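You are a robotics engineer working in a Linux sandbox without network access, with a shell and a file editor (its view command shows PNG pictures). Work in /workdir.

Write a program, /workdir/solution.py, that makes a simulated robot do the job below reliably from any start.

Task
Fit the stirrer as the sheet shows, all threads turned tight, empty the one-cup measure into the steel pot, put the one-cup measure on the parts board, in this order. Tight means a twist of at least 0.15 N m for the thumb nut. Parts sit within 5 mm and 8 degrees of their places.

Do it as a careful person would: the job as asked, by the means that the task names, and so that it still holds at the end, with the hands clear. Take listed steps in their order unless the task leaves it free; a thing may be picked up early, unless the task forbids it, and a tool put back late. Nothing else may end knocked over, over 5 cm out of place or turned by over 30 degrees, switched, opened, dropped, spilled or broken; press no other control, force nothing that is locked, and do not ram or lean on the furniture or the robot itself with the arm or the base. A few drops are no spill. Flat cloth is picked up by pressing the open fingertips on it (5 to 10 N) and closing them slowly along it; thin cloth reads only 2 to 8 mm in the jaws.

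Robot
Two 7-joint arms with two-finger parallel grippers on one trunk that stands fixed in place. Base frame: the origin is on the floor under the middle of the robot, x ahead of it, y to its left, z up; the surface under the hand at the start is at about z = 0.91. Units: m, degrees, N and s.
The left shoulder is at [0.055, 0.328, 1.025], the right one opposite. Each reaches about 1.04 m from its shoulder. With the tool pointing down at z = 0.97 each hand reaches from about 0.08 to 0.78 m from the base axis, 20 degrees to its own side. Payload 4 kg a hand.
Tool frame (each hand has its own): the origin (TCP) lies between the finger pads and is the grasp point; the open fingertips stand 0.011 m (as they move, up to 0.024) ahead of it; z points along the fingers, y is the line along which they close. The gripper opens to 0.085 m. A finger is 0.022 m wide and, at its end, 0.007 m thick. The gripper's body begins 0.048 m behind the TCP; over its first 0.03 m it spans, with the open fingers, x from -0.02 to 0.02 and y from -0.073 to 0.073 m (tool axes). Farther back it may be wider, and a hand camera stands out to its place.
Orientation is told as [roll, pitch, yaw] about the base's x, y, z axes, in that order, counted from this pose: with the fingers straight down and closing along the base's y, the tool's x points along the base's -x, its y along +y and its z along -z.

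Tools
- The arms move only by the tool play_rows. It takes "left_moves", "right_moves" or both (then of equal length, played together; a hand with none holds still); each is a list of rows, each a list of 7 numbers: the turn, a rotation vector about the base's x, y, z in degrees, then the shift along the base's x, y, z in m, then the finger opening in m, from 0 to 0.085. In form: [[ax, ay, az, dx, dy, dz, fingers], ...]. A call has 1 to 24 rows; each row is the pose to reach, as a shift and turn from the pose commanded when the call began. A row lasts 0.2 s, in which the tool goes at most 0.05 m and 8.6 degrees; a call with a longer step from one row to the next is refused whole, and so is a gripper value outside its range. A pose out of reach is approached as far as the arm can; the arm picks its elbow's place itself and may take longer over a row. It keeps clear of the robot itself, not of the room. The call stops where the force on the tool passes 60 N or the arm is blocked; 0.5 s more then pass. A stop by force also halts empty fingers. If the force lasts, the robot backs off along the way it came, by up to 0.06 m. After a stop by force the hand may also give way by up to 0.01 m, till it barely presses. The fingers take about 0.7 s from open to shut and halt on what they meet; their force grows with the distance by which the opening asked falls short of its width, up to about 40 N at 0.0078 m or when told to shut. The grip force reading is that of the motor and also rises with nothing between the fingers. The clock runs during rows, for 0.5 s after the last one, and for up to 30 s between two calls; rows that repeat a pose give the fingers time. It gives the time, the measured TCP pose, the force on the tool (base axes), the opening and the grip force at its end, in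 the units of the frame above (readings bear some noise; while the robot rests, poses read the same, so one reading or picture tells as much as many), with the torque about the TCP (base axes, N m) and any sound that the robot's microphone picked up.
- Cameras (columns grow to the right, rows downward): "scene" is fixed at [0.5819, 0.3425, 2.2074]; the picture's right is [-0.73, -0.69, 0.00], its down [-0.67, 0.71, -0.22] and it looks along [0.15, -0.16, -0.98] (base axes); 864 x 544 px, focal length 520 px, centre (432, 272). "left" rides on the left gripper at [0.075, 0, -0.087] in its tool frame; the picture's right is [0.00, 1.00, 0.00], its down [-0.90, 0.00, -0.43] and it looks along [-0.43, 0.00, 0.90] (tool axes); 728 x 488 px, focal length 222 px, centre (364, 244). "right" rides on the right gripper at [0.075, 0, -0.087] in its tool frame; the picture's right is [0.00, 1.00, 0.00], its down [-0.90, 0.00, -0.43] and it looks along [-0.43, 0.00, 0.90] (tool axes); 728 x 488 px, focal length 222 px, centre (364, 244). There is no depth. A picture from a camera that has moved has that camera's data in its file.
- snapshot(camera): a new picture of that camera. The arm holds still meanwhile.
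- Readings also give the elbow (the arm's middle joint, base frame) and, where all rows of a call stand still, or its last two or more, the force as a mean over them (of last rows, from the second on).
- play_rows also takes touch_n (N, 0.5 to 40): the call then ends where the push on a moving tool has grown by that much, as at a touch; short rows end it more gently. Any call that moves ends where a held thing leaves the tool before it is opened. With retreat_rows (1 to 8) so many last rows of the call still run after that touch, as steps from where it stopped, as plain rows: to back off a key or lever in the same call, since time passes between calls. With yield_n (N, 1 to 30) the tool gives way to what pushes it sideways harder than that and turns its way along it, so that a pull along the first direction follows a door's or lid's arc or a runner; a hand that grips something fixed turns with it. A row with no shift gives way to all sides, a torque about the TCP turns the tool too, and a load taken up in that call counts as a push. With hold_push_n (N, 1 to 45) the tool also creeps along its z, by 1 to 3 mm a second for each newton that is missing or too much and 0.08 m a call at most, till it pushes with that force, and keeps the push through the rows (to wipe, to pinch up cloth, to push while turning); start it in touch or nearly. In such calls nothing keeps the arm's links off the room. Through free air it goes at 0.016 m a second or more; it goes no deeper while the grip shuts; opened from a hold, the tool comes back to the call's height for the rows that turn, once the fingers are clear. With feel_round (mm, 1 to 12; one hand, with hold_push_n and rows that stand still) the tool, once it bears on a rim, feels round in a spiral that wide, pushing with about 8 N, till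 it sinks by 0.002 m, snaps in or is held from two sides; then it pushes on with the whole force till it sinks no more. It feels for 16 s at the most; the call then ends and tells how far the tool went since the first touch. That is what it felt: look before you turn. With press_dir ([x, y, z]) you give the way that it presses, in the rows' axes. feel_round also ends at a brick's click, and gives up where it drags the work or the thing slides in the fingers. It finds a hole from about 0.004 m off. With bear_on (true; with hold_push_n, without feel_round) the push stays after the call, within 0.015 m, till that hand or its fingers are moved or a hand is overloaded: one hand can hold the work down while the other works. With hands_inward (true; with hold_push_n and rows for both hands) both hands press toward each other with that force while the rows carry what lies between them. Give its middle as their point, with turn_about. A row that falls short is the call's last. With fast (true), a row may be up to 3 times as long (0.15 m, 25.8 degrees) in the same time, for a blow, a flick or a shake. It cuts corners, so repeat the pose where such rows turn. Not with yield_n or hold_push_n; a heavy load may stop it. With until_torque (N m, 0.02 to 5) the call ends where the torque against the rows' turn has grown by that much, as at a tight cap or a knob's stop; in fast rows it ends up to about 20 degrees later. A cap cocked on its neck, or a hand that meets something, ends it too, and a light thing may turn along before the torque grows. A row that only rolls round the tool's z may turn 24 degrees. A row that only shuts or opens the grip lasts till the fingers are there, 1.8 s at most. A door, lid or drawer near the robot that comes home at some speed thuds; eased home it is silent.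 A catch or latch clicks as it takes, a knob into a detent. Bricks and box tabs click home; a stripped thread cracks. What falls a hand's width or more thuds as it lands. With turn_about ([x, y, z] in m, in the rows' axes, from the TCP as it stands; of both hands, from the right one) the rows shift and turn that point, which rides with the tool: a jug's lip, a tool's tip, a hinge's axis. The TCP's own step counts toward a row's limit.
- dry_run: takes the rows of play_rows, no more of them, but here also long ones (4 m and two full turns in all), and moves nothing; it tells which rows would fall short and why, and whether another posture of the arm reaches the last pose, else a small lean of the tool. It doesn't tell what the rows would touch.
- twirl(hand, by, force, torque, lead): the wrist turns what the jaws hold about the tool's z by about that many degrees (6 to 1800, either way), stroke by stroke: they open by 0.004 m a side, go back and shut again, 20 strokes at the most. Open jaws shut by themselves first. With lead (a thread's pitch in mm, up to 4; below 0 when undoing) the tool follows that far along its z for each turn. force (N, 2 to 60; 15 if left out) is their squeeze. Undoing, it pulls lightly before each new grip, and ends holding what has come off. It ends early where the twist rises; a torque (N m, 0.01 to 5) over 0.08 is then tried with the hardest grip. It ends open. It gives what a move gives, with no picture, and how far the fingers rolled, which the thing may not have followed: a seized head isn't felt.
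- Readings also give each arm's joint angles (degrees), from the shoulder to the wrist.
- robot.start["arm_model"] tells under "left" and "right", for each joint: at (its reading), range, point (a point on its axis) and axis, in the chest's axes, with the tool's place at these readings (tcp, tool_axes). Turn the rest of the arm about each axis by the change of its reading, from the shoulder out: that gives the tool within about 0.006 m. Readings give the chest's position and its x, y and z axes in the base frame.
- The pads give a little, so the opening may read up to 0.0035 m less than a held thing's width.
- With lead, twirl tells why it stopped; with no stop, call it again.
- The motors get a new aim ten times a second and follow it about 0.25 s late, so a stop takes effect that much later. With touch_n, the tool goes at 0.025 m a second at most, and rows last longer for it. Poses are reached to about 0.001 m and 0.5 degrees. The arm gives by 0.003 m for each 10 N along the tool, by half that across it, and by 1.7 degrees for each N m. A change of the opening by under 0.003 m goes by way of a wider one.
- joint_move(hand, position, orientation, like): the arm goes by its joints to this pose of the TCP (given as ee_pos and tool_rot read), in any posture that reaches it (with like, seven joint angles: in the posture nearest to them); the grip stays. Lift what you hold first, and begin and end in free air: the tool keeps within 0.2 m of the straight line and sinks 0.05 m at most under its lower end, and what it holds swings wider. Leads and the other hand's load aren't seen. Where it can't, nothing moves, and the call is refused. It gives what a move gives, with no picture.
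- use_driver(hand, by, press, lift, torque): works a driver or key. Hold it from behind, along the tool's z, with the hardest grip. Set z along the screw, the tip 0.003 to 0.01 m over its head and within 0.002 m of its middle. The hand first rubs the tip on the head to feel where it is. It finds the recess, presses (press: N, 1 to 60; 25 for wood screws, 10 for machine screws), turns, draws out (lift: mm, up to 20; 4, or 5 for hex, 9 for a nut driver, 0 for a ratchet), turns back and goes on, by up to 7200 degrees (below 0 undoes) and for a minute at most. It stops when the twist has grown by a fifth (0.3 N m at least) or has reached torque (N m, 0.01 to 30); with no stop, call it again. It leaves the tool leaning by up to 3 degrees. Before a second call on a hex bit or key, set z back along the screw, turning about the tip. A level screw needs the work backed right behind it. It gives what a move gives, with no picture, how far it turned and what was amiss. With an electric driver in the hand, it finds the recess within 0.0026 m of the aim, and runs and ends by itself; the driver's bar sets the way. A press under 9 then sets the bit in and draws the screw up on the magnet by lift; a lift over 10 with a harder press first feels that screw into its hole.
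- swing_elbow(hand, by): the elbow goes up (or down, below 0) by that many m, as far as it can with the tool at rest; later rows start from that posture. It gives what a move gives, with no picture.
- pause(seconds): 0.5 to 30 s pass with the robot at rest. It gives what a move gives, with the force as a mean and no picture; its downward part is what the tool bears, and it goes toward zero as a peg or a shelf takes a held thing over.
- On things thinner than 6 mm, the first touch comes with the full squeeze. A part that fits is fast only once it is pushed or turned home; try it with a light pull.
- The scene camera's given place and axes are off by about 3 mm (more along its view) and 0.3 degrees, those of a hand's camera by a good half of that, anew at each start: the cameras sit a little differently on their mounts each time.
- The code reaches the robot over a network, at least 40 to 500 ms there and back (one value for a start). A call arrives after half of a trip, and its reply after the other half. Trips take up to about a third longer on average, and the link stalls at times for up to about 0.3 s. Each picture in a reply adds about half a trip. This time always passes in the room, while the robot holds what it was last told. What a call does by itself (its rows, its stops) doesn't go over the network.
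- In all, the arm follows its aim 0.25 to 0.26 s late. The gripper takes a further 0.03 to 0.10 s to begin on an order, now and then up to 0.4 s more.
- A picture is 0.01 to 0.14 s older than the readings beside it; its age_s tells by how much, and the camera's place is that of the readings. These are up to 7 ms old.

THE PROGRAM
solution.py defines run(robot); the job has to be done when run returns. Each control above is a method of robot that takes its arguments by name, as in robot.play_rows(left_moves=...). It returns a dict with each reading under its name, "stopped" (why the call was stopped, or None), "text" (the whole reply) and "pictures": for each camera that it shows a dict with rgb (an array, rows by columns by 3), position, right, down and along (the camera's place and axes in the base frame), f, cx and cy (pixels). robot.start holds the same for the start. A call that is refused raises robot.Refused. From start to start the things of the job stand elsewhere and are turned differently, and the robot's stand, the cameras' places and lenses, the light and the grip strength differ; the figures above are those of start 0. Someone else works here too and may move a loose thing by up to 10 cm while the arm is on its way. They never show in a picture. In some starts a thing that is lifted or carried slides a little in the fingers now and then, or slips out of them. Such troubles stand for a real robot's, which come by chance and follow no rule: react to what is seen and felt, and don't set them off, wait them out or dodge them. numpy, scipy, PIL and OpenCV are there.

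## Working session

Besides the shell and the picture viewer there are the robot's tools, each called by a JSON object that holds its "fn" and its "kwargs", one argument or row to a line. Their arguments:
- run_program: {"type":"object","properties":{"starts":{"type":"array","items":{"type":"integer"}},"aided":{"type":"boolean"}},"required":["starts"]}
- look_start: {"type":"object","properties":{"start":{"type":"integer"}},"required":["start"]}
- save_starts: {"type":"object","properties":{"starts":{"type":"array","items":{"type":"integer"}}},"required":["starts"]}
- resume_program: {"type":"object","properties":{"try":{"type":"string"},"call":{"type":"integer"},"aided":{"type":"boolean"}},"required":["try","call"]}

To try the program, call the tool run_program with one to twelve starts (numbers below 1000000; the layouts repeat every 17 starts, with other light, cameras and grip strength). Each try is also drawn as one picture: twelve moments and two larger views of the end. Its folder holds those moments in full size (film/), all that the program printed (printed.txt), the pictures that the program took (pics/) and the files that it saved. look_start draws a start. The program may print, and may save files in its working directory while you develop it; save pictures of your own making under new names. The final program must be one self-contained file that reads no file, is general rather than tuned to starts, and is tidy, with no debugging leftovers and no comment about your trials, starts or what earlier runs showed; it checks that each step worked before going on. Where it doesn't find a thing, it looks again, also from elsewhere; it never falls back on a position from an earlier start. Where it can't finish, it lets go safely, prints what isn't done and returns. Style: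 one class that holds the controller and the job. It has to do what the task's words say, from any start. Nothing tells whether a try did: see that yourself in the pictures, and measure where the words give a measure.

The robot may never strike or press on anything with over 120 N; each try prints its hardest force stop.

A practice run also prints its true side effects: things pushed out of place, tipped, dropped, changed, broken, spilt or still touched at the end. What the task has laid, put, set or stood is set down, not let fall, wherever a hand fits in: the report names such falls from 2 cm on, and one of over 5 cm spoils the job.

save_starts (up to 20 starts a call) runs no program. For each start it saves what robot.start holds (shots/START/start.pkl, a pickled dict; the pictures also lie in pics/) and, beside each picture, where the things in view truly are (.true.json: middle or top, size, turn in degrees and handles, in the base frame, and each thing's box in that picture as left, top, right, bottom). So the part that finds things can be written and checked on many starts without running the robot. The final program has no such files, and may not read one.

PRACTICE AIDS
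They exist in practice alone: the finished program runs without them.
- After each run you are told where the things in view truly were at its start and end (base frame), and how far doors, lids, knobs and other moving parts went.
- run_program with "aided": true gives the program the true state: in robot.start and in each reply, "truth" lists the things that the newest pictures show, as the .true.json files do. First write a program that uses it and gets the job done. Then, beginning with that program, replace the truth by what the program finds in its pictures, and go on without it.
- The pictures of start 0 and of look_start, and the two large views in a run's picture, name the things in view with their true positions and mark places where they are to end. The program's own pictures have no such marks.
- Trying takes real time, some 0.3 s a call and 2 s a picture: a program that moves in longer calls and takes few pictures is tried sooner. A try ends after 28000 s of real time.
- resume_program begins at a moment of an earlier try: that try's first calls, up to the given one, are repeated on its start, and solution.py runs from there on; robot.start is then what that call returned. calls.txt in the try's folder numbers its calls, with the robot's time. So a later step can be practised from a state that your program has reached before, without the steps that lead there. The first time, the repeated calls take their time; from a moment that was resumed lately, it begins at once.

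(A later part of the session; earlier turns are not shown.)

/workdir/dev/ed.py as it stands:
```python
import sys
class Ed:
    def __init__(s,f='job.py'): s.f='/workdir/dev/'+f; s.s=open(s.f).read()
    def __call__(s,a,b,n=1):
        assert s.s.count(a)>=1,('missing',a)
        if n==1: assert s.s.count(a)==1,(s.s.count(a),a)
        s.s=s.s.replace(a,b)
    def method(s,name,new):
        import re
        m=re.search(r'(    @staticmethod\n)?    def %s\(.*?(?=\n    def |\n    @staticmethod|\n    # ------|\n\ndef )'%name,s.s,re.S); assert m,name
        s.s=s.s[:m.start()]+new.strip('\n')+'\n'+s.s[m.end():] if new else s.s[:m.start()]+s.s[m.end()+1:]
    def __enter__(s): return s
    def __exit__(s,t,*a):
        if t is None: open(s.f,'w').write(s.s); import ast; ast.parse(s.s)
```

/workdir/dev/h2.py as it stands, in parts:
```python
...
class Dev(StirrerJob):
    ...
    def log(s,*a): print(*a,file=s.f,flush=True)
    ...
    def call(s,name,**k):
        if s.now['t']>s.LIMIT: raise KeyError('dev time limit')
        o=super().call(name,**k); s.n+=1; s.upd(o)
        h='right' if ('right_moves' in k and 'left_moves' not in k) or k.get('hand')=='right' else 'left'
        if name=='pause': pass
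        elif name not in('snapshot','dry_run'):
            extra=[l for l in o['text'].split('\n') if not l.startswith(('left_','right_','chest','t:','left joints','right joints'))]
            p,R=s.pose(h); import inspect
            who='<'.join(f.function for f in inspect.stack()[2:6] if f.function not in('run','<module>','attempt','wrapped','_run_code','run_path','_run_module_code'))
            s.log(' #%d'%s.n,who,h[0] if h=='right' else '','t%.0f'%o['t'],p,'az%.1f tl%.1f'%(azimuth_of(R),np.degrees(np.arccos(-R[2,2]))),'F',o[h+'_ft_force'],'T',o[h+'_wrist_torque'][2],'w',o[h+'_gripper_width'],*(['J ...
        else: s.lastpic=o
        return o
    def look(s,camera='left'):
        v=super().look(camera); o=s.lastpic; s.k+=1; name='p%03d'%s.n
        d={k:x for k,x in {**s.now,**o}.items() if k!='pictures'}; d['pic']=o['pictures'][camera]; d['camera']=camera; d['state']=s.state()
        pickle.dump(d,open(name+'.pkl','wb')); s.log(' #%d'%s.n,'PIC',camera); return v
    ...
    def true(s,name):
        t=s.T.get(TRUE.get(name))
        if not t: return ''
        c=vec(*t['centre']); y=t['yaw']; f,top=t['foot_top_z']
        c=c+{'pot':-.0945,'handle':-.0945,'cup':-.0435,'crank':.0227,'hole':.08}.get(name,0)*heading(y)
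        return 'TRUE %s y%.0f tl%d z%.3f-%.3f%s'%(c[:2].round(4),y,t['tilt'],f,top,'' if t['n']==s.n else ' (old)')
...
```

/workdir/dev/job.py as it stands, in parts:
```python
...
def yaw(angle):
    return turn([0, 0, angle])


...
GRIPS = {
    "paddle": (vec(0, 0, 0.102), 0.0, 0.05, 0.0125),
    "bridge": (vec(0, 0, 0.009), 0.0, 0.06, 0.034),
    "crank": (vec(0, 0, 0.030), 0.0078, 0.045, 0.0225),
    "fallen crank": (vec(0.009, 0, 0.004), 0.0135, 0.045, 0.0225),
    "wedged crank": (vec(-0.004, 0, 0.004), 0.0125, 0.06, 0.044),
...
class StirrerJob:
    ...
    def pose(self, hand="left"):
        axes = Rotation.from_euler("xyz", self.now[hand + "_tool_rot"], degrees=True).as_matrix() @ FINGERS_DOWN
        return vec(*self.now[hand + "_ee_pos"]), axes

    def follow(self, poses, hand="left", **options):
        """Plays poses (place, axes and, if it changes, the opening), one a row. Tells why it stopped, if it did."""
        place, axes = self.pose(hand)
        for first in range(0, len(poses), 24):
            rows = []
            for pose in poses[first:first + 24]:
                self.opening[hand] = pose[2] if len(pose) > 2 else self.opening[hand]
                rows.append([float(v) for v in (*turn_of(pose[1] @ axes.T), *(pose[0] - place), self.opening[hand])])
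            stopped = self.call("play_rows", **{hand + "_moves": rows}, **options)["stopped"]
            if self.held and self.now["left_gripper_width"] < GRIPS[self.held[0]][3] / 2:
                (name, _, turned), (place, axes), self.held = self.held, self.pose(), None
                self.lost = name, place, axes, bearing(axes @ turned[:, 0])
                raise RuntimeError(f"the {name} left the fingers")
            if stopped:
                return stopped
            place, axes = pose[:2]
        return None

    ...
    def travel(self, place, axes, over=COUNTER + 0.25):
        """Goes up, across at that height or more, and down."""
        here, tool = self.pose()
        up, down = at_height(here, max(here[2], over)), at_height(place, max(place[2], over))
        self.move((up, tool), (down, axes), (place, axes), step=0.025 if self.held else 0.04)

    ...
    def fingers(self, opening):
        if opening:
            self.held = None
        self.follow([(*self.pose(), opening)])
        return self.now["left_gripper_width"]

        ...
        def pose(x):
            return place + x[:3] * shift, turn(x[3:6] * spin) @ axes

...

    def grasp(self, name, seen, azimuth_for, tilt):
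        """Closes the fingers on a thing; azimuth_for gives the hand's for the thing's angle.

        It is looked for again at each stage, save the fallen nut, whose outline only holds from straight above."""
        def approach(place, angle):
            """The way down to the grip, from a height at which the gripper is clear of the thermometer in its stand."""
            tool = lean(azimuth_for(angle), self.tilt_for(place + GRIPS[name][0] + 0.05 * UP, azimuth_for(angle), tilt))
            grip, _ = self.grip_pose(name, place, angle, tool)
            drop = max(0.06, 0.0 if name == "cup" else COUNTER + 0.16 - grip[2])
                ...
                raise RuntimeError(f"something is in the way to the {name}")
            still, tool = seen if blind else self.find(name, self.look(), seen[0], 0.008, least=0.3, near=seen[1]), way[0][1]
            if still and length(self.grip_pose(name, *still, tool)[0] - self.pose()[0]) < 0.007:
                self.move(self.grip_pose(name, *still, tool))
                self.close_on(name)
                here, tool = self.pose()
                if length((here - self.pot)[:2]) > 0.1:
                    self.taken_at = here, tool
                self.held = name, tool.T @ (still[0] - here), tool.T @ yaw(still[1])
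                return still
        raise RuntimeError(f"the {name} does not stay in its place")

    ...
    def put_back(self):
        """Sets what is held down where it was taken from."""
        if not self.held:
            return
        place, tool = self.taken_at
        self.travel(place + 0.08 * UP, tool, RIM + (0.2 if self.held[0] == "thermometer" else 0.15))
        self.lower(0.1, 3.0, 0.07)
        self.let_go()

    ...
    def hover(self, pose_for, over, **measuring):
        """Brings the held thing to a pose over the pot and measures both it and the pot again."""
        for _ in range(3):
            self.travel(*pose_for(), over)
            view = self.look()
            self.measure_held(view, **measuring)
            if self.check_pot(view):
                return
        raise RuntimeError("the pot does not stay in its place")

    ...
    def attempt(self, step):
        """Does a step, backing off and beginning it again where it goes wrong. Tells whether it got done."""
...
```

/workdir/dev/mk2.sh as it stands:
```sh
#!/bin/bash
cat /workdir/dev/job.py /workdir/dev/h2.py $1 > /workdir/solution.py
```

{"fn": "run_program", "kwargs": {
  "starts": [266,267,268,269,270,271,272,273,274,275,276,277],
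  "aided": false
}}

```text
start 266: the program ran to its end; ended at 709 s after 278 calls; force stops 0; side effects: none; picture: runs/059_start266/film.png
truly, at the start (base frame, m): stirring paddle middle [0.524, 0.161, 0.992], turned -43.0 degrees; stirrer bridge middle [0.6, -0.034, 0.934], turned -88.0 degrees; crank arm middle [0.476, 0.022, 0.94], turned -80.0 degrees; milk thermometer middle [0.504, -0.131, 0.98], turned -88.0 degrees; thumb nut middle [0.495, -0.06, 0.926], turned -88.0 degrees; one-cup measure middle [0.524, 0.437, 0.936], turned 112.0 degrees; steel pot middle [0.811, 0.216, 1.0], turned -64.0 degrees; parts board top [0.528, 0.036, 0.918], turned -88.0 degrees; parts board middle [0.528, 0.036, 0.939], turned -88.0 degrees; kitchen scale tare button middle [0.674, 0.53, 0.929], slid to -0.0 (shut 0.0, open 0.002); top left drawer unit drawer middle [0.622, 0.372, 0.779], slid to 0.0 (shut 0.0, open 0.475); glass measuring jug middle [0.757, -0.173, 0.968], turned -78.0 degrees; black pot trivet middle [0.77, 0.3, 0.919], turned -90.0 degrees
truly, at the end (base frame, m): stirring paddle middle [0.772, 0.301, 1.007], turned -65.0 degrees; stirrer bridge middle [0.771, 0.302, 1.046], turned 26.0 degrees; crank arm middle [0.782, 0.281, 1.085], turned -64.0 degrees; milk thermometer middle [0.842, 0.338, 1.014], turned -37.0 degrees; thumb nut middle [0.772, 0.301, 1.079], turned -2.0 degrees; one-cup measure middle [0.507, 0.141, 0.944], turned 113.0 degrees; steel pot middle [0.811, 0.215, 1.0], turned -64.0 degrees; parts board top [0.528, 0.035, 0.918], turned -89.0 degrees; parts board middle [0.528, 0.035, 0.939], turned -89.0 degrees; lid middle [0.753, -0.835, 1.141], turned -152.0 degrees; milk bottle cap middle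 [0.849, -0.048, 1.158], turned -90.0 degrees; orange bottle cap middle [0.793, -0.577, 1.085], turned 178.0 degrees; short whisk middle [0.87, 0.078, 0.937], turned 2.0 degrees; glass milk bottle middle [0.849, -0.048, 1.036], turned -90.0 degrees; cream carton middle [0.753, -0.835, 1.026], turned -152.0 degrees; small milk bottle middle [0.793, -0.577, 1.0], turned 178.0 degrees
truly, parts that move: kitchen scale tare button slides from 0 (shut) to 2 (open) mm: -0 at the start, -0 to -0 on the way, -0 at the end; top left drawer unit drawer slides from 0 (shut) to 475 (open) mm: 0 at the start, 0 to 0 on the way, 0 at the end; dial turns from 0 (shut) to 355 (open) degrees: 0 at the start, 0 to 0 on the way, 0 at the end; cooker oven dial turns from 0 (shut) to 260 (open) degrees: 0 at the start, 0 to 0 on the way, 0 at the end
Done.

start 267: the program ran to its end; ended at 716 s after 305 calls; force stops 0; side effects: none; picture: runs/059_start267/film.png
truly, at the start (base frame, m): stirring paddle middle [0.461, -0.002, 0.992], turned -43.0 degrees; stirrer bridge middle [0.536, -0.197, 0.934], turned -88.0 degrees; crank arm middle [0.413, -0.142, 0.94], turned -80.0 degrees; milk thermometer middle [0.441, -0.294, 0.98], turned -88.0 degrees; thumb nut middle [0.432, -0.223, 0.926], turned -88.0 degrees; one-cup measure middle [0.441, 0.224, 0.936], turned -10.0 degrees; steel pot middle [0.761, 0.116, 1.0], turned -64.0 degrees; parts board top [0.465, -0.127, 0.918], turned -88.0 degrees; parts board middle [0.465, -0.127, 0.939], turned -88.0 degrees; kitchen scale tare button middle [0.624, 0.43, 0.929], slid to -0.0 (shut 0.0, open 0.002); glass measuring jug middle [0.707, -0.273, 0.968], turned -78.0 degrees; top left drawer unit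 drawer middle [0.572, 0.272, 0.779], slid to 0.0 (shut 0.0, open 0.475); short wooden spoon middle [0.71, 0.362, 0.918], turned 0.0 degrees; kitchen scale middle [0.71, 0.485, 0.919], turned -90.0 degrees; black pot trivet middle [0.72, 0.2, 0.919], turned -90.0 degrees
truly, at the end (base frame, m): stirring paddle middle [0.723, 0.199, 1.007], turned -64.0 degrees; stirrer bridge middle [0.723, 0.2, 1.046], turned 25.0 degrees; crank arm middle [0.734, 0.179, 1.085], turned -63.0 degrees; milk thermometer middle [0.796, 0.234, 1.014], turned -44.0 degrees; thumb nut middle [0.723, 0.199, 1.079], turned -14.0 degrees; one-cup measure middle [0.444, -0.031, 0.944], turned 103.0 degrees; steel pot middle [0.762, 0.115, 1.0], turned -64.0 degrees; parts board top [0.465, -0.127, 0.918], turned -88.0 degrees; parts board middle [0.465, -0.127, 0.939], turned -88.0 degrees; orange bottle cap middle [0.743, -0.677, 1.085], turned 178.0 degrees; small milk bottle middle [0.743, -0.677, 1.0], turned 178.0 degrees; milk bottle cap middle [0.799, -0.148, 1.158], turned -90.0 degrees; orange bottle cap middle [0.79, -0.616, 1.085], turned -128.0 degrees; glass milk bottle middle [0.799, -0.148, 1.036], turned -90.0 degrees; lid middle [0.703, -0.935, 1.141], turned -152.0 degrees; small milk bottle middle [0.79, -0.616, 1.0], turned -128.0 degrees
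truly, parts that move: kitchen scale tare button slides from 0 (shut) to 2 (open) mm: -0 at the start, -0 to -0 on the way, -0 at the end; top left drawer unit drawer slides from 0 (shut) to 475 (open) mm: 0 at the start, 0 to 0 on the way, 0 at the end; dial turns from 0 (shut) to 355 (open) degrees: 0 at the start, 0 to 0 on the way, 0 at the end; cooker oven dial turns from 0 (shut) to 260 (open) degrees: 0 at the start, 0 to 0 on the way, 0 at the end
Done.

start 268: the program ran to its end; ended at 712 s after 281 calls; force stops 0; side effects: none; picture: runs/059_start268/film.png
truly, at the start (base frame, m): stirring paddle middle [0.458, 0.064, 0.992], turned -46.0 degrees; stirrer bridge middle [0.525, -0.134, 0.934], turned -91.0 degrees; crank arm middle [0.404, -0.073, 0.94], turned -83.0 degrees; milk thermometer middle [0.425, -0.227, 0.98], turned -91.0 degrees; thumb nut middle [0.42, -0.155, 0.926], turned -91.0 degrees; one-cup measure middle [0.5, 0.33, 0.936], turned 89.0 degrees; steel pot middle [0.761, 0.166, 1.0], turned -64.0 degrees; parts board top [0.456, -0.061, 0.918], turned -91.0 degrees; parts board middle [0.456, -0.061, 0.939], turned -91.0 degrees; kitchen scale tare button middle [0.624, 0.48, 0.929], slid to -0.0 (shut 0.0, open 0.002); glass measuring jug middle [0.707, -0.223, 0.968], turned -78.0 degrees; top left drawer unit drawer middle [0.572, 0.322, 0.779], slid to 0.0 (shut 0.0, open 0.475); black pot trivet middle [0.72, 0.25, 0.919], turned -90.0 degrees; short wooden spoon middle [0.71, 0.412, 0.918], turned 0.0 degrees; kitchen scale middle [0.71, 0.535, 0.919], turned -90.0 degrees
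truly, at the end (base frame, m): stirring paddle middle [0.722, 0.252, 1.007], turned -61.0 degrees; stirrer bridge middle [0.721, 0.252, 1.046], turned 27.0 degrees; crank arm middle [0.732, 0.231, 1.085], turned -64.0 degrees; milk thermometer middle [0.792, 0.288, 1.014], turned -43.0 degrees; thumb nut middle [0.722, 0.252, 1.079], turned -10.0 degrees; one-cup measure middle [0.44, 0.025, 0.944], turned 104.0 degrees; steel pot middle [0.762, 0.165, 1.0], turned -64.0 degrees; parts board top [0.456, -0.061, 0.918], turned -91.0 degrees; parts board middle [0.456, -0.061, 0.939], turned -91.0 degrees; orange bottle cap middle [0.743, -0.627, 1.085], turned 178.0 degrees; lid middle [0.703, -0.885, 1.141], turned -152.0 degrees; small milk bottle middle [0.743, -0.627, 1.0], turned 178.0 degrees; orange bottle cap middle [0.79, -0.566, 1.085], turned -128.0 degrees; milk bottle cap middle [0.799, -0.098, 1.158], turned -90.0 degrees; cream carton middle [0.703, -0.885, 1.026], turned -152.0 degrees; glass milk bottle middle [0.799, -0.098, 1.036], turned -90.0 degrees
truly, parts that move: kitchen scale tare button slides from 0 (shut) to 2 (open) mm: -0 at the start, -0 to -0 on the way, -0 at the end; top left drawer unit drawer slides from 0 (shut) to 475 (open) mm: 0 at the start, 0 to 0 on the way, 0 at the end; dial turns from 0 (shut) to 355 (open) degrees: 0 at the start, 0 to 0 on the way, 0 at the end
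Done.

start 269: the program ran to its end; ended at 672 s after 262 calls; force stops 0; side effects: none; picture: runs/059_start269/film.png
truly, at the start (base frame, m): stirring paddle middle [0.511, -0.099, 0.992], turned -46.0 degrees; stirrer bridge middle [0.576, -0.298, 0.934], turned -91.0 degrees; crank arm middle [0.455, -0.236, 0.94], turned -83.0 degrees; milk thermometer middle [0.475, -0.39, 0.98], turned -91.0 degrees; thumb nut middle [0.47, -0.318, 0.926], turned -91.0 degrees; one-cup measure middle [0.53, 0.211, 0.936], turned -120.0 degrees; steel pot middle [0.811, 0.016, 1.0], turned -64.0 degrees; parts board top [0.508, -0.224, 0.918], turned -91.0 degrees; parts board middle [0.508, -0.224, 0.939], turned -91.0 degrees; kitchen scale tare button middle [0.674, 0.33, 0.929], slid to -0.0 (shut 0.0, open 0.002); cooker oven dial middle [0.39, 0.58, 0.833], turned to 0.0 degrees (shut 0.0, open 260.0); glass measuring jug middle [0.757, -0.373, 0.968], turned -78.0 degrees; kitchen scale middle [0.76, 0.385, 0.919], turned -90.0 degrees
truly, at the end (base frame, m): stirring paddle middle [0.77, 0.101, 1.007], turned -62.0 degrees; stirrer bridge middle [0.771, 0.1, 1.046], turned 26.0 degrees; crank arm middle [0.781, 0.08, 1.085], turned -64.0 degrees; milk thermometer middle [0.844, 0.134, 1.014], turned -55.0 degrees; thumb nut middle [0.77, 0.101, 1.079], turned -21.0 degrees; one-cup measure middle [0.495, -0.134, 0.944], turned 104.0 degrees; steel pot middle [0.811, 0.016, 1.0], turned -64.0 degrees; parts board top [0.508, -0.224, 0.918], turned -91.0 degrees; parts board middle [0.508, -0.224, 0.939], turned -91.0 degrees; milk bottle cap middle [0.849, -0.248, 1.158], turned -90.0 degrees; glass milk bottle middle [0.849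, -0.248, 1.036], turned -90.0 degrees; orange bottle cap middle [0.793, -0.777, 1.085], turned 178.0 degrees; short whisk middle [0.87, -0.122, 0.937], turned 2.0 degrees; glass measuring jug middle [0.757, -0.373, 0.968], turned -78.0 degrees; orange bottle cap middle [0.84, -0.716, 1.085], turned -128.0 degrees; small milk bottle middle [0.793, -0.777, 1.0], turned 178.0 degrees
truly, parts that move: kitchen scale tare button slides from 0 (shut) to 2 (open) mm: -0 at the start, -0 to -0 on the way, -0 at the end; cooker oven dial turns from 0 (shut) to 260 (open) degrees: 0 at the start, 0 to 0 on the way, 0 at the end; top left drawer unit drawer slides from 0 (shut) to 475 (open) mm: 0 at the start, 0 to 0 on the way, 0 at the end; dial turns from 0 (shut) to 355 (open) degrees: 0 at the start, 0 to 0 on the way, 0 at the end
Done.

start 270: the program ran to its end; ended at 689 s after 300 calls; force stops 0; side effects: none; picture: runs/059_start270/film.png
truly, at the start (base frame, m): stirring paddle middle [0.562, -0.033, 0.992], turned -43.0 degrees; stirrer bridge middle [0.638, -0.228, 0.934], turned -88.0 degrees; crank arm middle [0.514, -0.173, 0.94], turned -80.0 degrees; milk thermometer middle [0.542, -0.326, 0.98], turned -88.0 degrees; thumb nut middle [0.534, -0.254, 0.926], turned -88.0 degrees; one-cup measure middle [0.552, 0.246, 0.936], turned -134.0 degrees; steel pot middle [0.861, 0.066, 1.0], turned -64.0 degrees; parts board top [0.566, -0.158, 0.918], turned -88.0 degrees; parts board middle [0.566, -0.158, 0.939], turned -88.0 degrees; kitchen scale tare button middle [0.724, 0.38, 0.929], slid to -0.0 (shut 0.0, open 0.002); cooker oven dial middle [0.44, 0.63, 0.833], turned to 0.0 degrees (shut 0.0, open 260.0)
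truly, at the end (base frame, m): stirring paddle middle [0.822, 0.15, 1.007], turned -63.0 degrees; stirrer bridge middle [0.822, 0.151, 1.046], turned 26.0 degrees; crank arm middle [0.832, 0.13, 1.085], turned -64.0 degrees; milk thermometer middle [0.895, 0.186, 1.014], turned -42.0 degrees; thumb nut middle [0.822, 0.15, 1.079], turned -10.0 degrees; one-cup measure middle [0.54, -0.055, 0.944], turned 107.0 degrees; steel pot middle [0.861, 0.065, 1.0], turned -64.0 degrees; parts board top [0.566, -0.158, 0.918], turned -88.0 degrees; parts board middle [0.566, -0.158, 0.939], turned -88.0 degrees; milk bottle cap middle [0.899, -0.198, 1.158], turned -90.0 degrees; glass milk bottle middle [0.899, -0.198, 1.036], turned -90.0 degrees; short whisk middle [0.92, -0.072, 0.937], turned 2.0 degrees; glass measuring jug middle [0.807, -0.323, 0.968], turned -78.0 degrees; orange bottle cap middle [0.843, -0.727, 1.085], turned 178.0 degrees
truly, parts that move: kitchen scale tare button slides from 0 (shut) to 2 (open) mm: -0 at the start, -0 to -0 on the way, -0 at the end; cooker oven dial turns from 0 (shut) to 260 (open) degrees: 0 at the start, 0 to 0 on the way, 0 at the end; dial turns from 0 (shut) to 355 (open) degrees: 0 at the start, 0 to 0 on the way, 0 at the end; top left drawer unit drawer slides from 0 (shut) to 475 (open) mm: 0 at the start, 0 to 0 on the way, 0 at the end; left base cupboard door turns from 0 (shut) to 108 (open) degrees: 0 at the start, 0 to 0 on the way, 0 at the end; second left drawer unit drawer slides from 0 (shut) to 475 (open) mm: 0 at the start, 0 to 0 on the way, 0 at the end
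Trouble: the cup left the fingers.
Done.

start 271: the program ran to its end; ended at 627 s after 270 calls; force stops 0; side effects: none; picture: runs/059_start271/film.png
truly, at the start (base frame, m): stirring paddle middle [0.553, 0.043, 0.992], turned -45.0 degrees; stirrer bridge middle [0.625, -0.153, 0.934], turned -90.0 degrees; crank arm middle [0.503, -0.095, 0.94], turned -82.0 degrees; milk thermometer middle [0.527, -0.248, 0.98], turned -90.0 degrees; thumb nut middle [0.52, -0.177, 0.926], turned -90.0 degrees; one-cup measure middle [0.555, 0.357, 0.936], turned -129.0 degrees; steel pot middle [0.861, 0.166, 1.0], turned -64.0 degrees; parts board top [0.554, -0.082, 0.918], turned -90.0 degrees; parts board middle [0.554, -0.082, 0.939], turned -90.0 degrees; kitchen scale tare button middle [0.724, 0.48, 0.929], slid to -0.0 (shut 0.0, open 0.002)
truly, at the end (base frame, m): stirring paddle middle [0.822, 0.25, 1.007], turned -64.0 degrees; stirrer bridge middle [0.823, 0.25, 1.046], turned 26.0 degrees; crank arm middle [0.833, 0.23, 1.085], turned -63.0 degrees; milk thermometer middle [0.896, 0.286, 1.014], turned -42.0 degrees; thumb nut middle [0.822, 0.25, 1.079], turned -6.0 degrees; one-cup measure middle [0.546, 0.016, 0.944], turned 105.0 degrees; steel pot middle [0.861, 0.166, 1.0], turned -64.0 degrees; parts board top [0.554, -0.082, 0.918], turned -90.0 degrees; parts board middle [0.554, -0.082, 0.939], turned -90.0 degrees; milk bottle cap middle [0.899, -0.098, 1.158], turned -90.0 degrees; glass milk bottle middle [0.899, -0.098, 1.036], turned -90.0 degrees; short whisk middle [0.92, 0.028, 0.937], turned 2.0 degrees; glass measuring jug middle [0.807, -0.223, 0.968], turned -78.0 degrees; orange bottle cap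 middle [0.843, -0.627, 1.085], turned 178.0 degrees
truly, parts that move: kitchen scale tare button slides from 0 (shut) to 2 (open) mm: -0 at the start, -0 to -0 on the way, -0 at the end; dial turns from 0 (shut) to 355 (open) degrees: 0 at the start, 0 to 0 on the way, 0 at the end; top left drawer unit drawer slides from 0 (shut) to 475 (open) mm: 0 at the start, 0 to 0 on the way, 0 at the end; left base cupboard door turns from 0 (shut) to 108 (open) degrees: 0 at the start, 0 to 0 on the way, 0 at the end; second left drawer unit drawer slides from 0 (shut) to 475 (open) mm: 0 at the start, 0 to 0 on the way, 0 at the end; cooker oven dial turns from 0 (shut) to 260 (open) degrees: 0 at the start, 0 to 0 on the way, 0 at the end
Done.

start 272: the program ran to its end; ended at 722 s after 290 calls; force stops 0; side effects: none; picture: runs/059_start272/film.png
truly, at the start (base frame, m): stirring paddle middle [0.516, -0.01, 0.992], turned -48.0 degrees; stirrer bridge middle [0.576, -0.21, 0.934], turned -93.0 degrees; crank arm middle [0.458, -0.146, 0.94], turned -85.0 degrees; milk thermometer middle [0.474, -0.3, 0.98], turned -93.0 degrees; thumb nut middle [0.471, -0.228, 0.926], turned -93.0 degrees; one-cup measure middle [0.479, 0.244, 0.936], turned 26.0 degrees; steel pot middle [0.811, 0.066, 1.0], turned -64.0 degrees; parts board top [0.51, -0.135, 0.918], turned -93.0 degrees; parts board middle [0.51, -0.135, 0.939], turned -93.0 degrees; kitchen scale tare button middle [0.674, 0.38, 0.929], slid to -0.0 (shut 0.0, open 0.002); cooker oven dial middle [0.39, 0.63, 0.833], turned to 0.0 degrees (shut 0.0, open 260.0); glass measuring jug middle [0.757, -0.323, 0.968], turned -78.0 degrees; top left drawer unit drawer middle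 [0.622, 0.222, 0.779], slid to 0.0 (shut 0.0, open 0.475); kitchen scale middle [0.76, 0.435, 0.919], turned -90.0 degrees
truly, at the end (base frame, m): stirrer bridge middle [0.771, 0.149, 1.046], turned 28.0 degrees; crank arm middle [0.781, 0.129, 1.085], turned -63.0 degrees; milk thermometer middle [0.841, 0.186, 1.014], turned -59.0 degrees; thumb nut middle [0.77, 0.15, 1.079], turned -22.0 degrees; one-cup measure middle [0.492, -0.031, 0.944], turned 103.0 degrees; steel pot middle [0.811, 0.065, 1.0], turned -64.0 degrees; parts board top [0.51, -0.135, 0.918], turned -93.0 degrees; parts board middle [0.51, -0.135, 0.939], turned -93.0 degrees; orange bottle cap middle [0.793, -0.727, 1.085], turned 178.0 degrees; milk bottle cap middle [0.849, -0.198, 1.158], turned -90.0 degrees; short whisk middle [0.87, -0.072, 0.937], turned 2.0 degrees; glass milk bottle middle [0.849, -0.198, 1.036], turned -90.0 degrees; small milk bottle middle [0.793, -0.727, 1.0], turned 178.0 degrees; orange bottle cap middle [0.84, -0.666, 1.085], turned -128.0 degrees
truly, parts that move: kitchen scale tare button slides from 0 (shut) to 2 (open) mm: -0 at the start, -0 to -0 on the way, -0 at the end; cooker oven dial turns from 0 (shut) to 260 (open) degrees: 0 at the start, 0 to 0 on the way, 0 at the end; top left drawer unit drawer slides from 0 (shut) to 475 (open) mm: 0 at the start, 0 to 0 on the way, 0 at the end; dial turns from 0 (shut) to 355 (open) degrees: 0 at the start, 0 to 0 on the way, 0 at the end
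Done.

start 273: the program ran to its end; ended at 215 s after 115 calls; force stops 0; side effects: stir crank on the floor; picture: runs/059_start273/film.png
truly, at the start (base frame, m): stirring paddle middle [0.522, 0.064, 0.992], turned -45.0 degrees; stirrer bridge middle [0.593, -0.133, 0.934], turned -90.0 degrees; crank arm middle [0.471, -0.075, 0.94], turned -82.0 degrees; milk thermometer middle [0.495, -0.228, 0.98], turned -90.0 degrees; thumb nut middle [0.488, -0.157, 0.926], turned -90.0 degrees; one-cup measure middle [0.497, 0.315, 0.936], turned -14.0 degrees; steel pot middle [0.811, 0.166, 1.0], turned -64.0 degrees; parts board top [0.523, -0.061, 0.918], turned -90.0 degrees; parts board middle [0.523, -0.061, 0.939], turned -90.0 degrees; kitchen scale tare button middle [0.674, 0.48, 0.929], slid to -0.0 (shut 0.0, open 0.002); top left drawer unit drawer middle [0.622, 0.322, 0.779], slid to 0.0 (shut 0.0, open 0.475); glass measuring jug middle [0.757, -0.223, 0.968], turned -78.0 degrees
truly, at the end (base frame, m): stirring paddle middle [0.768, 0.252, 1.007], turned -63.0 degrees; stirrer bridge middle [0.767, 0.252, 1.046], turned 27.0 degrees; crank arm middle [0.111, -0.745, 0.012], turned 164.0 degrees; milk thermometer middle [0.495, -0.228, 0.98], turned -90.0 degrees; thumb nut middle [0.488, -0.157, 0.926], turned -90.0 degrees; one-cup measure middle [0.497, 0.315, 0.936], turned -14.0 degrees; steel pot middle [0.811, 0.166, 1.0], turned -64.0 degrees; parts board top [0.523, -0.061, 0.918], turned -90.0 degrees; parts board middle [0.523, -0.061, 0.939], turned -90.0 degrees; orange bottle cap middle [0.793, -0.627, 1.085], turned 178.0 degrees; small milk bottle middle [0.793, -0.627, 1.0], turned 178.0 degrees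; orange bottle cap middle [0.84, -0.566, 1.085], turned -128.0 degrees; milk bottle cap middle [0.849, -0.098, 1.158], turned -90.0 degrees; cream carton middle [0.753, -0.885, 1.026], turned -152.0 degrees
truly, parts that move: kitchen scale tare button slides from 0 (shut) to 2 (open) mm: -0 at the start, -0 to -0 on the way, -0 at the end; top left drawer unit drawer slides from 0 (shut) to 475 (open) mm: 0 at the start, 0 to 0 on the way, 0 at the end; dial turns from 0 (shut) to 355 (open) degrees: 0 at the start, 0 to 0 on the way, 0 at the end
Trouble: the crank left the fingers.
Trouble: the fallen crank is not to be seen.
Trouble: the fallen crank is not to be seen.
Trouble: the fallen crank is not to be seen.
Not done: put the crank on; start the thumb nut; run the nut down; set the crank square on the shaft; tighten the nut; centre the stirrer; put the thermometer in; empty the measure into the pot; put the measure on the parts board.

start 274: the program ran to its end; ended at 655 s after 282 calls; force stops 0; side effects: none; picture: runs/059_start274/film.png
truly, at the start (base frame, m): stirring paddle middle [0.563, -0.041, 0.992], turned -46.0 degrees; stirrer bridge middle [0.628, -0.239, 0.934], turned -91.0 degrees; crank arm middle [0.508, -0.178, 0.94], turned -83.0 degrees; milk thermometer middle [0.528, -0.332, 0.98], turned -91.0 degrees; thumb nut middle [0.523, -0.26, 0.926], turned -91.0 degrees; one-cup measure middle [0.565, 0.212, 0.936], turned 77.0 degrees; steel pot middle [0.861, 0.066, 1.0], turned -64.0 degrees; parts board top [0.56, -0.166, 0.918], turned -91.0 degrees; parts board middle [0.56, -0.166, 0.939], turned -91.0 degrees; kitchen scale tare button middle [0.724, 0.38, 0.929], slid to -0.0 (shut 0.0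, open 0.002); cooker oven dial middle [0.44, 0.63, 0.833], turned to 0.0 degrees (shut 0.0, open 260.0)
truly, at the end (base frame, m): stirring paddle middle [0.821, 0.151, 1.007], turned -64.0 degrees; stirrer bridge middle [0.821, 0.151, 1.046], turned 27.0 degrees; crank arm middle [0.832, 0.13, 1.085], turned -63.0 degrees; milk thermometer middle [0.891, 0.188, 1.014], turned -58.0 degrees; thumb nut middle [0.821, 0.151, 1.079], turned -14.0 degrees; one-cup measure middle [0.542, -0.06, 0.944], turned 102.0 degrees; steel pot middle [0.861, 0.065, 1.0], turned -64.0 degrees; parts board top [0.56, -0.166, 0.918], turned -91.0 degrees; parts board middle [0.56, -0.166, 0.939], turned -91.0 degrees; milk bottle cap middle [0.899, -0.198, 1.158], turned -90.0 degrees; glass milk bottle middle [0.899, -0.198, 1.036], turned -90.0 degrees; short whisk middle [0.92, -0.072, 0.937], turned 2.0 degrees; glass measuring jug middle [0.807, -0.323, 0.968], turned -78.0 degrees; orange bottle cap middle [0.843, -0.727, 1.085], turned 178.0 degrees
truly, parts that move: kitchen scale tare button slides from 0 (shut) to 2 (open) mm: -0 at the start, -0 to -0 on the way, -0 at the end; cooker oven dial turns from 0 (shut) to 260 (open) degrees: 0 at the start, 0 to 0 on the way, 0 at the end; dial turns from 0 (shut) to 355 (open) degrees: 0 at the start, 0 to 0 on the way, 0 at the end; top left drawer unit drawer slides from 0 (shut) to 475 (open) mm: 0 at the start, 0 to 0 on the way, 0 at the end; second left drawer unit drawer slides from 0 (shut) to 475 (open) mm: 0 at the start, 0 to 0 on the way, 0 at the end
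Done.

start 275: the program ran to its end; ended at 679 s after 274 calls; force stops 0; side effects: none; picture: runs/059_start275/film.png
truly, at the start (base frame, m): stirring paddle middle [0.512, -0.023, 0.992], turned -43.0 degrees; stirrer bridge middle [0.588, -0.218, 0.934], turned -88.0 degrees; crank arm middle [0.465, -0.163, 0.94], turned -80.0 degrees; milk thermometer middle [0.492, -0.315, 0.98], turned -88.0 degrees; thumb nut middle [0.484, -0.244, 0.926], turned -88.0 degrees; one-cup measure middle [0.497, 0.212, 0.936], turned 174.0 degrees; steel pot middle [0.811, 0.066, 1.0], turned -64.0 degrees; parts board top [0.516, -0.148, 0.918], turned -88.0 degrees; parts board middle [0.516, -0.148, 0.939], turned -88.0 degrees; kitchen scale tare button middle [0.674, 0.38, 0.929], slid to -0.0 (shut 0.0, open 0.002); cooker oven dial middle [0.39, 0.63, 0.833], turned to 0.0 degrees (shut 0.0, open 260.0); glass measuring jug middle [0.757, -0.323, 0.968], turned -78.0 degrees; top left drawer unit drawer middle [0.622, 0.222, 0.779], slid to 0.0 (shut 0.0, open 0.475)
truly, at the end (base frame, m): stirring paddle middle [0.772, 0.15, 1.007], turned -63.0 degrees; stirrer bridge middle [0.772, 0.151, 1.046], turned 27.0 degrees; crank arm middle [0.783, 0.13, 1.085], turned -63.0 degrees; milk thermometer middle [0.843, 0.188, 1.014], turned -47.0 degrees; thumb nut middle [0.772, 0.15, 1.079], turned -22.0 degrees; one-cup measure middle [0.503, -0.065, 0.944], turned 106.0 degrees; steel pot middle [0.811, 0.065, 1.0], turned -64.0 degrees; parts board top [0.516, -0.148, 0.918], turned -88.0 degrees; parts board middle [0.516, -0.148, 0.939], turned -88.0 degrees; milk bottle cap middle [0.849, -0.198, 1.158], turned -90.0 degrees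; orange bottle cap middle [0.793, -0.727, 1.085], turned 178.0 degrees; glass milk bottle middle [0.849, -0.198, 1.036], turned -90.0 degrees; short whisk middle [0.87, -0.072, 0.937], turned 2.0 degrees; glass measuring jug middle [0.757, -0.323, 0.968], turned -78.0 degrees; small milk bottle middle [0.793, -0.727, 1.0], turned 178.0 degrees; orange bottle cap middle [0.84, -0.666, 1.085], turned -128.0 degrees
truly, parts that move: kitchen scale tare button slides from 0 (shut) to 2 (open) mm: -0 at the start, -0 to -0 on the way, -0 at the end; cooker oven dial turns from 0 (shut) to 260 (open) degrees: 0 at the start, 0 to 0 on the way, 0 at the end; top left drawer unit drawer slides from 0 (shut) to 475 (open) mm: 0 at the start, 0 to 0 on the way, 0 at the end; dial turns from 0 (shut) to 355 (open) degrees: 0 at the start, 0 to 0 on the way, 0 at the end; second left drawer unit drawer slides from 0 (shut) to 475 (open) mm: 0 at the start, 0 to 0 on the way, 0 at the end
Done.

start 276: the program ran to its end; ended at 694 s after 277 calls; force stops 0; side effects: none; picture: runs/059_start276/film.png
truly, at the start (base frame, m): stirring paddle middle [0.412, 0.014, 0.992], turned -42.0 degrees; stirrer bridge middle [0.494, -0.179, 0.934], turned -87.0 degrees; crank arm middle [0.369, -0.128, 0.94], turned -79.0 degrees; milk thermometer middle [0.401, -0.279, 0.98], turned -87.0 degrees; thumb nut middle [0.391, -0.208, 0.926], turned -87.0 degrees; one-cup measure middle [0.396, 0.307, 0.936], turned 159.0 degrees; steel pot middle [0.711, 0.116, 1.0], turned -64.0 degrees; parts board top [0.42, -0.111, 0.918], turned -87.0 degrees; kitchen scale tare button middle [0.574, 0.43, 0.929], slid to -0.0 (shut 0.0, open 0.002); parts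 board middle [0.42, -0.111, 0.939], turned -87.0 degrees; glass measuring jug middle [0.657, -0.273, 0.968], turned -78.0 degrees; short wooden spoon middle [0.66, 0.362, 0.918], turned 0.0 degrees; kitchen scale middle [0.66, 0.485, 0.919], turned -90.0 degrees; black pot trivet middle [0.67, 0.2, 0.919], turned -90.0 degrees; top left drawer unit drawer middle [0.522, 0.272, 0.779], slid to 0.0 (shut 0.0, open 0.475); milk bottle cap middle [0.749, -0.148, 1.158], turned -90.0 degrees
truly, at the end (base frame, m): stirring paddle middle [0.671, 0.2, 1.007], turned -62.0 degrees; stirrer bridge middle [0.669, 0.2, 1.046], turned 28.0 degrees; crank arm middle [0.681, 0.18, 1.085], turned -63.0 degrees; milk thermometer middle [0.74, 0.238, 1.014], turned -44.0 degrees; thumb nut middle [0.671, 0.2, 1.079], turned -13.0 degrees; one-cup measure middle [0.403, -0.019, 0.944], turned 109.0 degrees; steel pot middle [0.712, 0.115, 1.0], turned -64.0 degrees; parts board top [0.42, -0.111, 0.918], turned -87.0 degrees; parts board middle [0.42, -0.111, 0.939], turned -87.0 degrees; orange bottle cap middle [0.693, -0.677, 1.085], turned 178.0 degrees; orange bottle cap middle [0.74, -0.616, 1.085], turned -128.0 degrees; small milk bottle middle [0.693, -0.677, 1.0], turned 178.0 degrees; small milk bottle middle [0.74, -0.616, 1.0], turned -128.0 degrees; lid middle [0.653, -0.935, 1.141], turned -152.0 degrees; milk bottle cap middle [0.749, -0.148, 1.158], turned -90.0 degrees; glass milk bottle middle [0.749, -0.148, 1.036], turned -90.0 degrees
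truly, parts that move: kitchen scale tare button slides from 0 (shut) to 2 (open) mm: -0 at the start, -0 to -0 on the way, -0 at the end; top left drawer unit drawer slides from 0 (shut) to 475 (open) mm: 0 at the start, 0 to 0 on the way, 0 at the end; dial turns from 0 (shut) to 355 (open) degrees: 0 at the start, 0 to 0 on the way, 0 at the end; cooker oven dial turns from 0 (shut) to 260 (open) degrees: 0 at the start, 0 to 0 on the way, 0 at the end
Done.

start 277: the program ran to its end; ended at 686 s after 301 calls; force stops 0; side effects: none; picture: runs/059_start277/film.png
truly, at the start (base frame, m): stirring paddle middle [0.469, 0.163, 0.992], turned -41.0 degrees; stirrer bridge middle [0.551, -0.029, 0.934], turned -86.0 degrees; crank arm middle [0.426, 0.022, 0.94], turned -78.0 degrees; milk thermometer middle [0.459, -0.13, 0.98], turned -86.0 degrees; thumb nut middle [0.448, -0.059, 0.926], turned -86.0 degrees; one-cup measure middle [0.456, 0.379, 0.936], turned -165.0 degrees; steel pot middle [0.761, 0.216, 1.0], turned -64.0 degrees; parts board top [0.477, 0.038, 0.918], turned -86.0 degrees; kitchen scale tare button middle [0.624, 0.53, 0.929], slid to -0.0 (shut 0.0, open 0.002); parts board middle [0.477, 0.038, 0.939], turned -86.0 degrees; glass measuring jug middle [0.707, -0.173, 0.968], turned -78.0 degrees; black pot trivet middle [0.72, 0.3, 0.919], turned -90.0 degrees; top left drawer unit drawer middle [0.572, 0.372, 0.779], slid to 0.0 (shut 0.0, open 0.475); short wooden spoon middle [0.71, 0.462, 0.918], turned 0.0 degrees; orange bottle cap middle [0.743, -0.577, 1.085], turned 178.0 degrees
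truly, at the end (base frame, m): stirring paddle middle [0.721, 0.299, 1.007], turned -62.0 degrees; stirrer bridge middle [0.721, 0.299, 1.046], turned 25.0 degrees; crank arm middle [0.732, 0.279, 1.085], turned -62.0 degrees; milk thermometer middle [0.793, 0.333, 1.014], turned -35.0 degrees; thumb nut middle [0.721, 0.299, 1.079], turned -3.0 degrees; one-cup measure middle [0.453, 0.146, 0.944], turned 110.0 degrees; steel pot middle [0.762, 0.215, 1.0], turned -64.0 degrees; parts board top [0.477, 0.038, 0.918], turned -86.0 degrees; parts board middle [0.477, 0.038, 0.939], turned -86.0 degrees; orange bottle cap middle [0.743, -0.577, 1.085], turned 178.0 degrees; lid middle [0.703, -0.835, 1.141], turned -152.0 degrees; cream carton middle [0.703, -0.835, 1.026], turned -152.0 degrees; small milk bottle middle [0.743, -0.577, 1.0], turned 178.0 degrees; orange bottle cap middle [0.79, -0.516, 1.085], turned -128.0 degrees; milk bottle cap middle [0.799, -0.048, 1.158], turned -90.0 degrees; short whisk middle [0.82, 0.078, 0.937], turned 2.0 degrees
truly, parts that move: kitchen scale tare button slides from 0 (shut) to 2 (open) mm: -0 at the start, -0 to -0 on the way, -0 at the end; top left drawer unit drawer slides from 0 (shut) to 475 (open) mm: 0 at the start, 0 to 0 on the way, 0 at the end; dial turns from 0 (shut) to 355 (open) degrees: 0 at the start, 0 to 0 on the way, 0 at the end
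Done.
```

```bash
cd /workdir/runs; sed -n 60,70p 059_start273/calls.txt | tr '\n' ';'; echo; grep -A14 "nut left the fingers" 049_start249/log.txt | grep -i "nut\b.*TRUE\|^      nut" | head -2 | cut -c1-150; cd /workdir/dev; python - <<'E'
from ed import *
with Ed() as rep:
    rep('''            if self.held and self.now["left_gripper_width"] < GRIPS[self.held[0]][3] / 2:''',
        '''            if self.held and self.now["left_gripper_width"] < max(GRIPS[self.held[0]][3] / 2, self.opening["left"] + 0.001):''')
    rep('''    def grasp(self, name, seen, azimuth_for, tilt):''','''    def ease_grip(self):
        """The crank is carried lightly: hard-shut fingers would shoot its round knob out if that slipped."""
        if self.held[0] == "crank" and not self.opening["left"]:
            self.follow([(*self.pose(), self.now["left_gripper_width"] - 0.002)])

    def grasp(self, name, seen, azimuth_for, tilt):''')
    rep('''tool.T @ yaw(still[1])
''','''tool.T @ yaw(still[1])
                self.ease_grip()
''')
    rep('''        place, tool = self.taken_at
''','''        place, tool = self.taken_at
        self.ease_grip()
''')
    rep('''            self.travel(*pose_for(), over)
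''','''            self.travel(*pose_for(), over)
            if self.opening["left"]:
                self.fingers(0.0)
''')
E
cat > x9.py <<'E'

def run(robot):
    s=Dev(robot)
    for n in ('prepare','fit_paddle','fit_bridge','fit_crank'):
        if not s.attempt(getattr(s,n)): return
    s.look(); s.log('== END',s.true('crank')); print('OK')
E
sed -i "s/'w',o\[h+'_gripper_width'\],/'w',o[h+'_gripper_width'],'g',o[h+'_finger_force'],/" h2.py; ./mk2.sh x9.py
```

```text
60 133.9 s play_rows;61 134.0 s snapshot;62 135.0 s play_rows;63 136.2 s play_rows;64 137.9 s play_rows;65 140.4 s play_rows;66 141.6 s play_rows;67 143.3 s play_rows;68 147.9 s play_rows;69 147.9 s snapshot;70 152.2 s play_rows;
   > nut [ 0.6948 -0.0005  0.934 ] y0.0 tl0.0 sc0.92 sh0.61 TRUE [0.697 0.001] y-172 tl90 z0.907-0.938
   > nut [ 0.6973 -0.      0.926 ] y0.0 tl0.0 sc0.86 sh0.56 TRUE [0.697 0.001] y-172 tl90 z0.907-0.938
```

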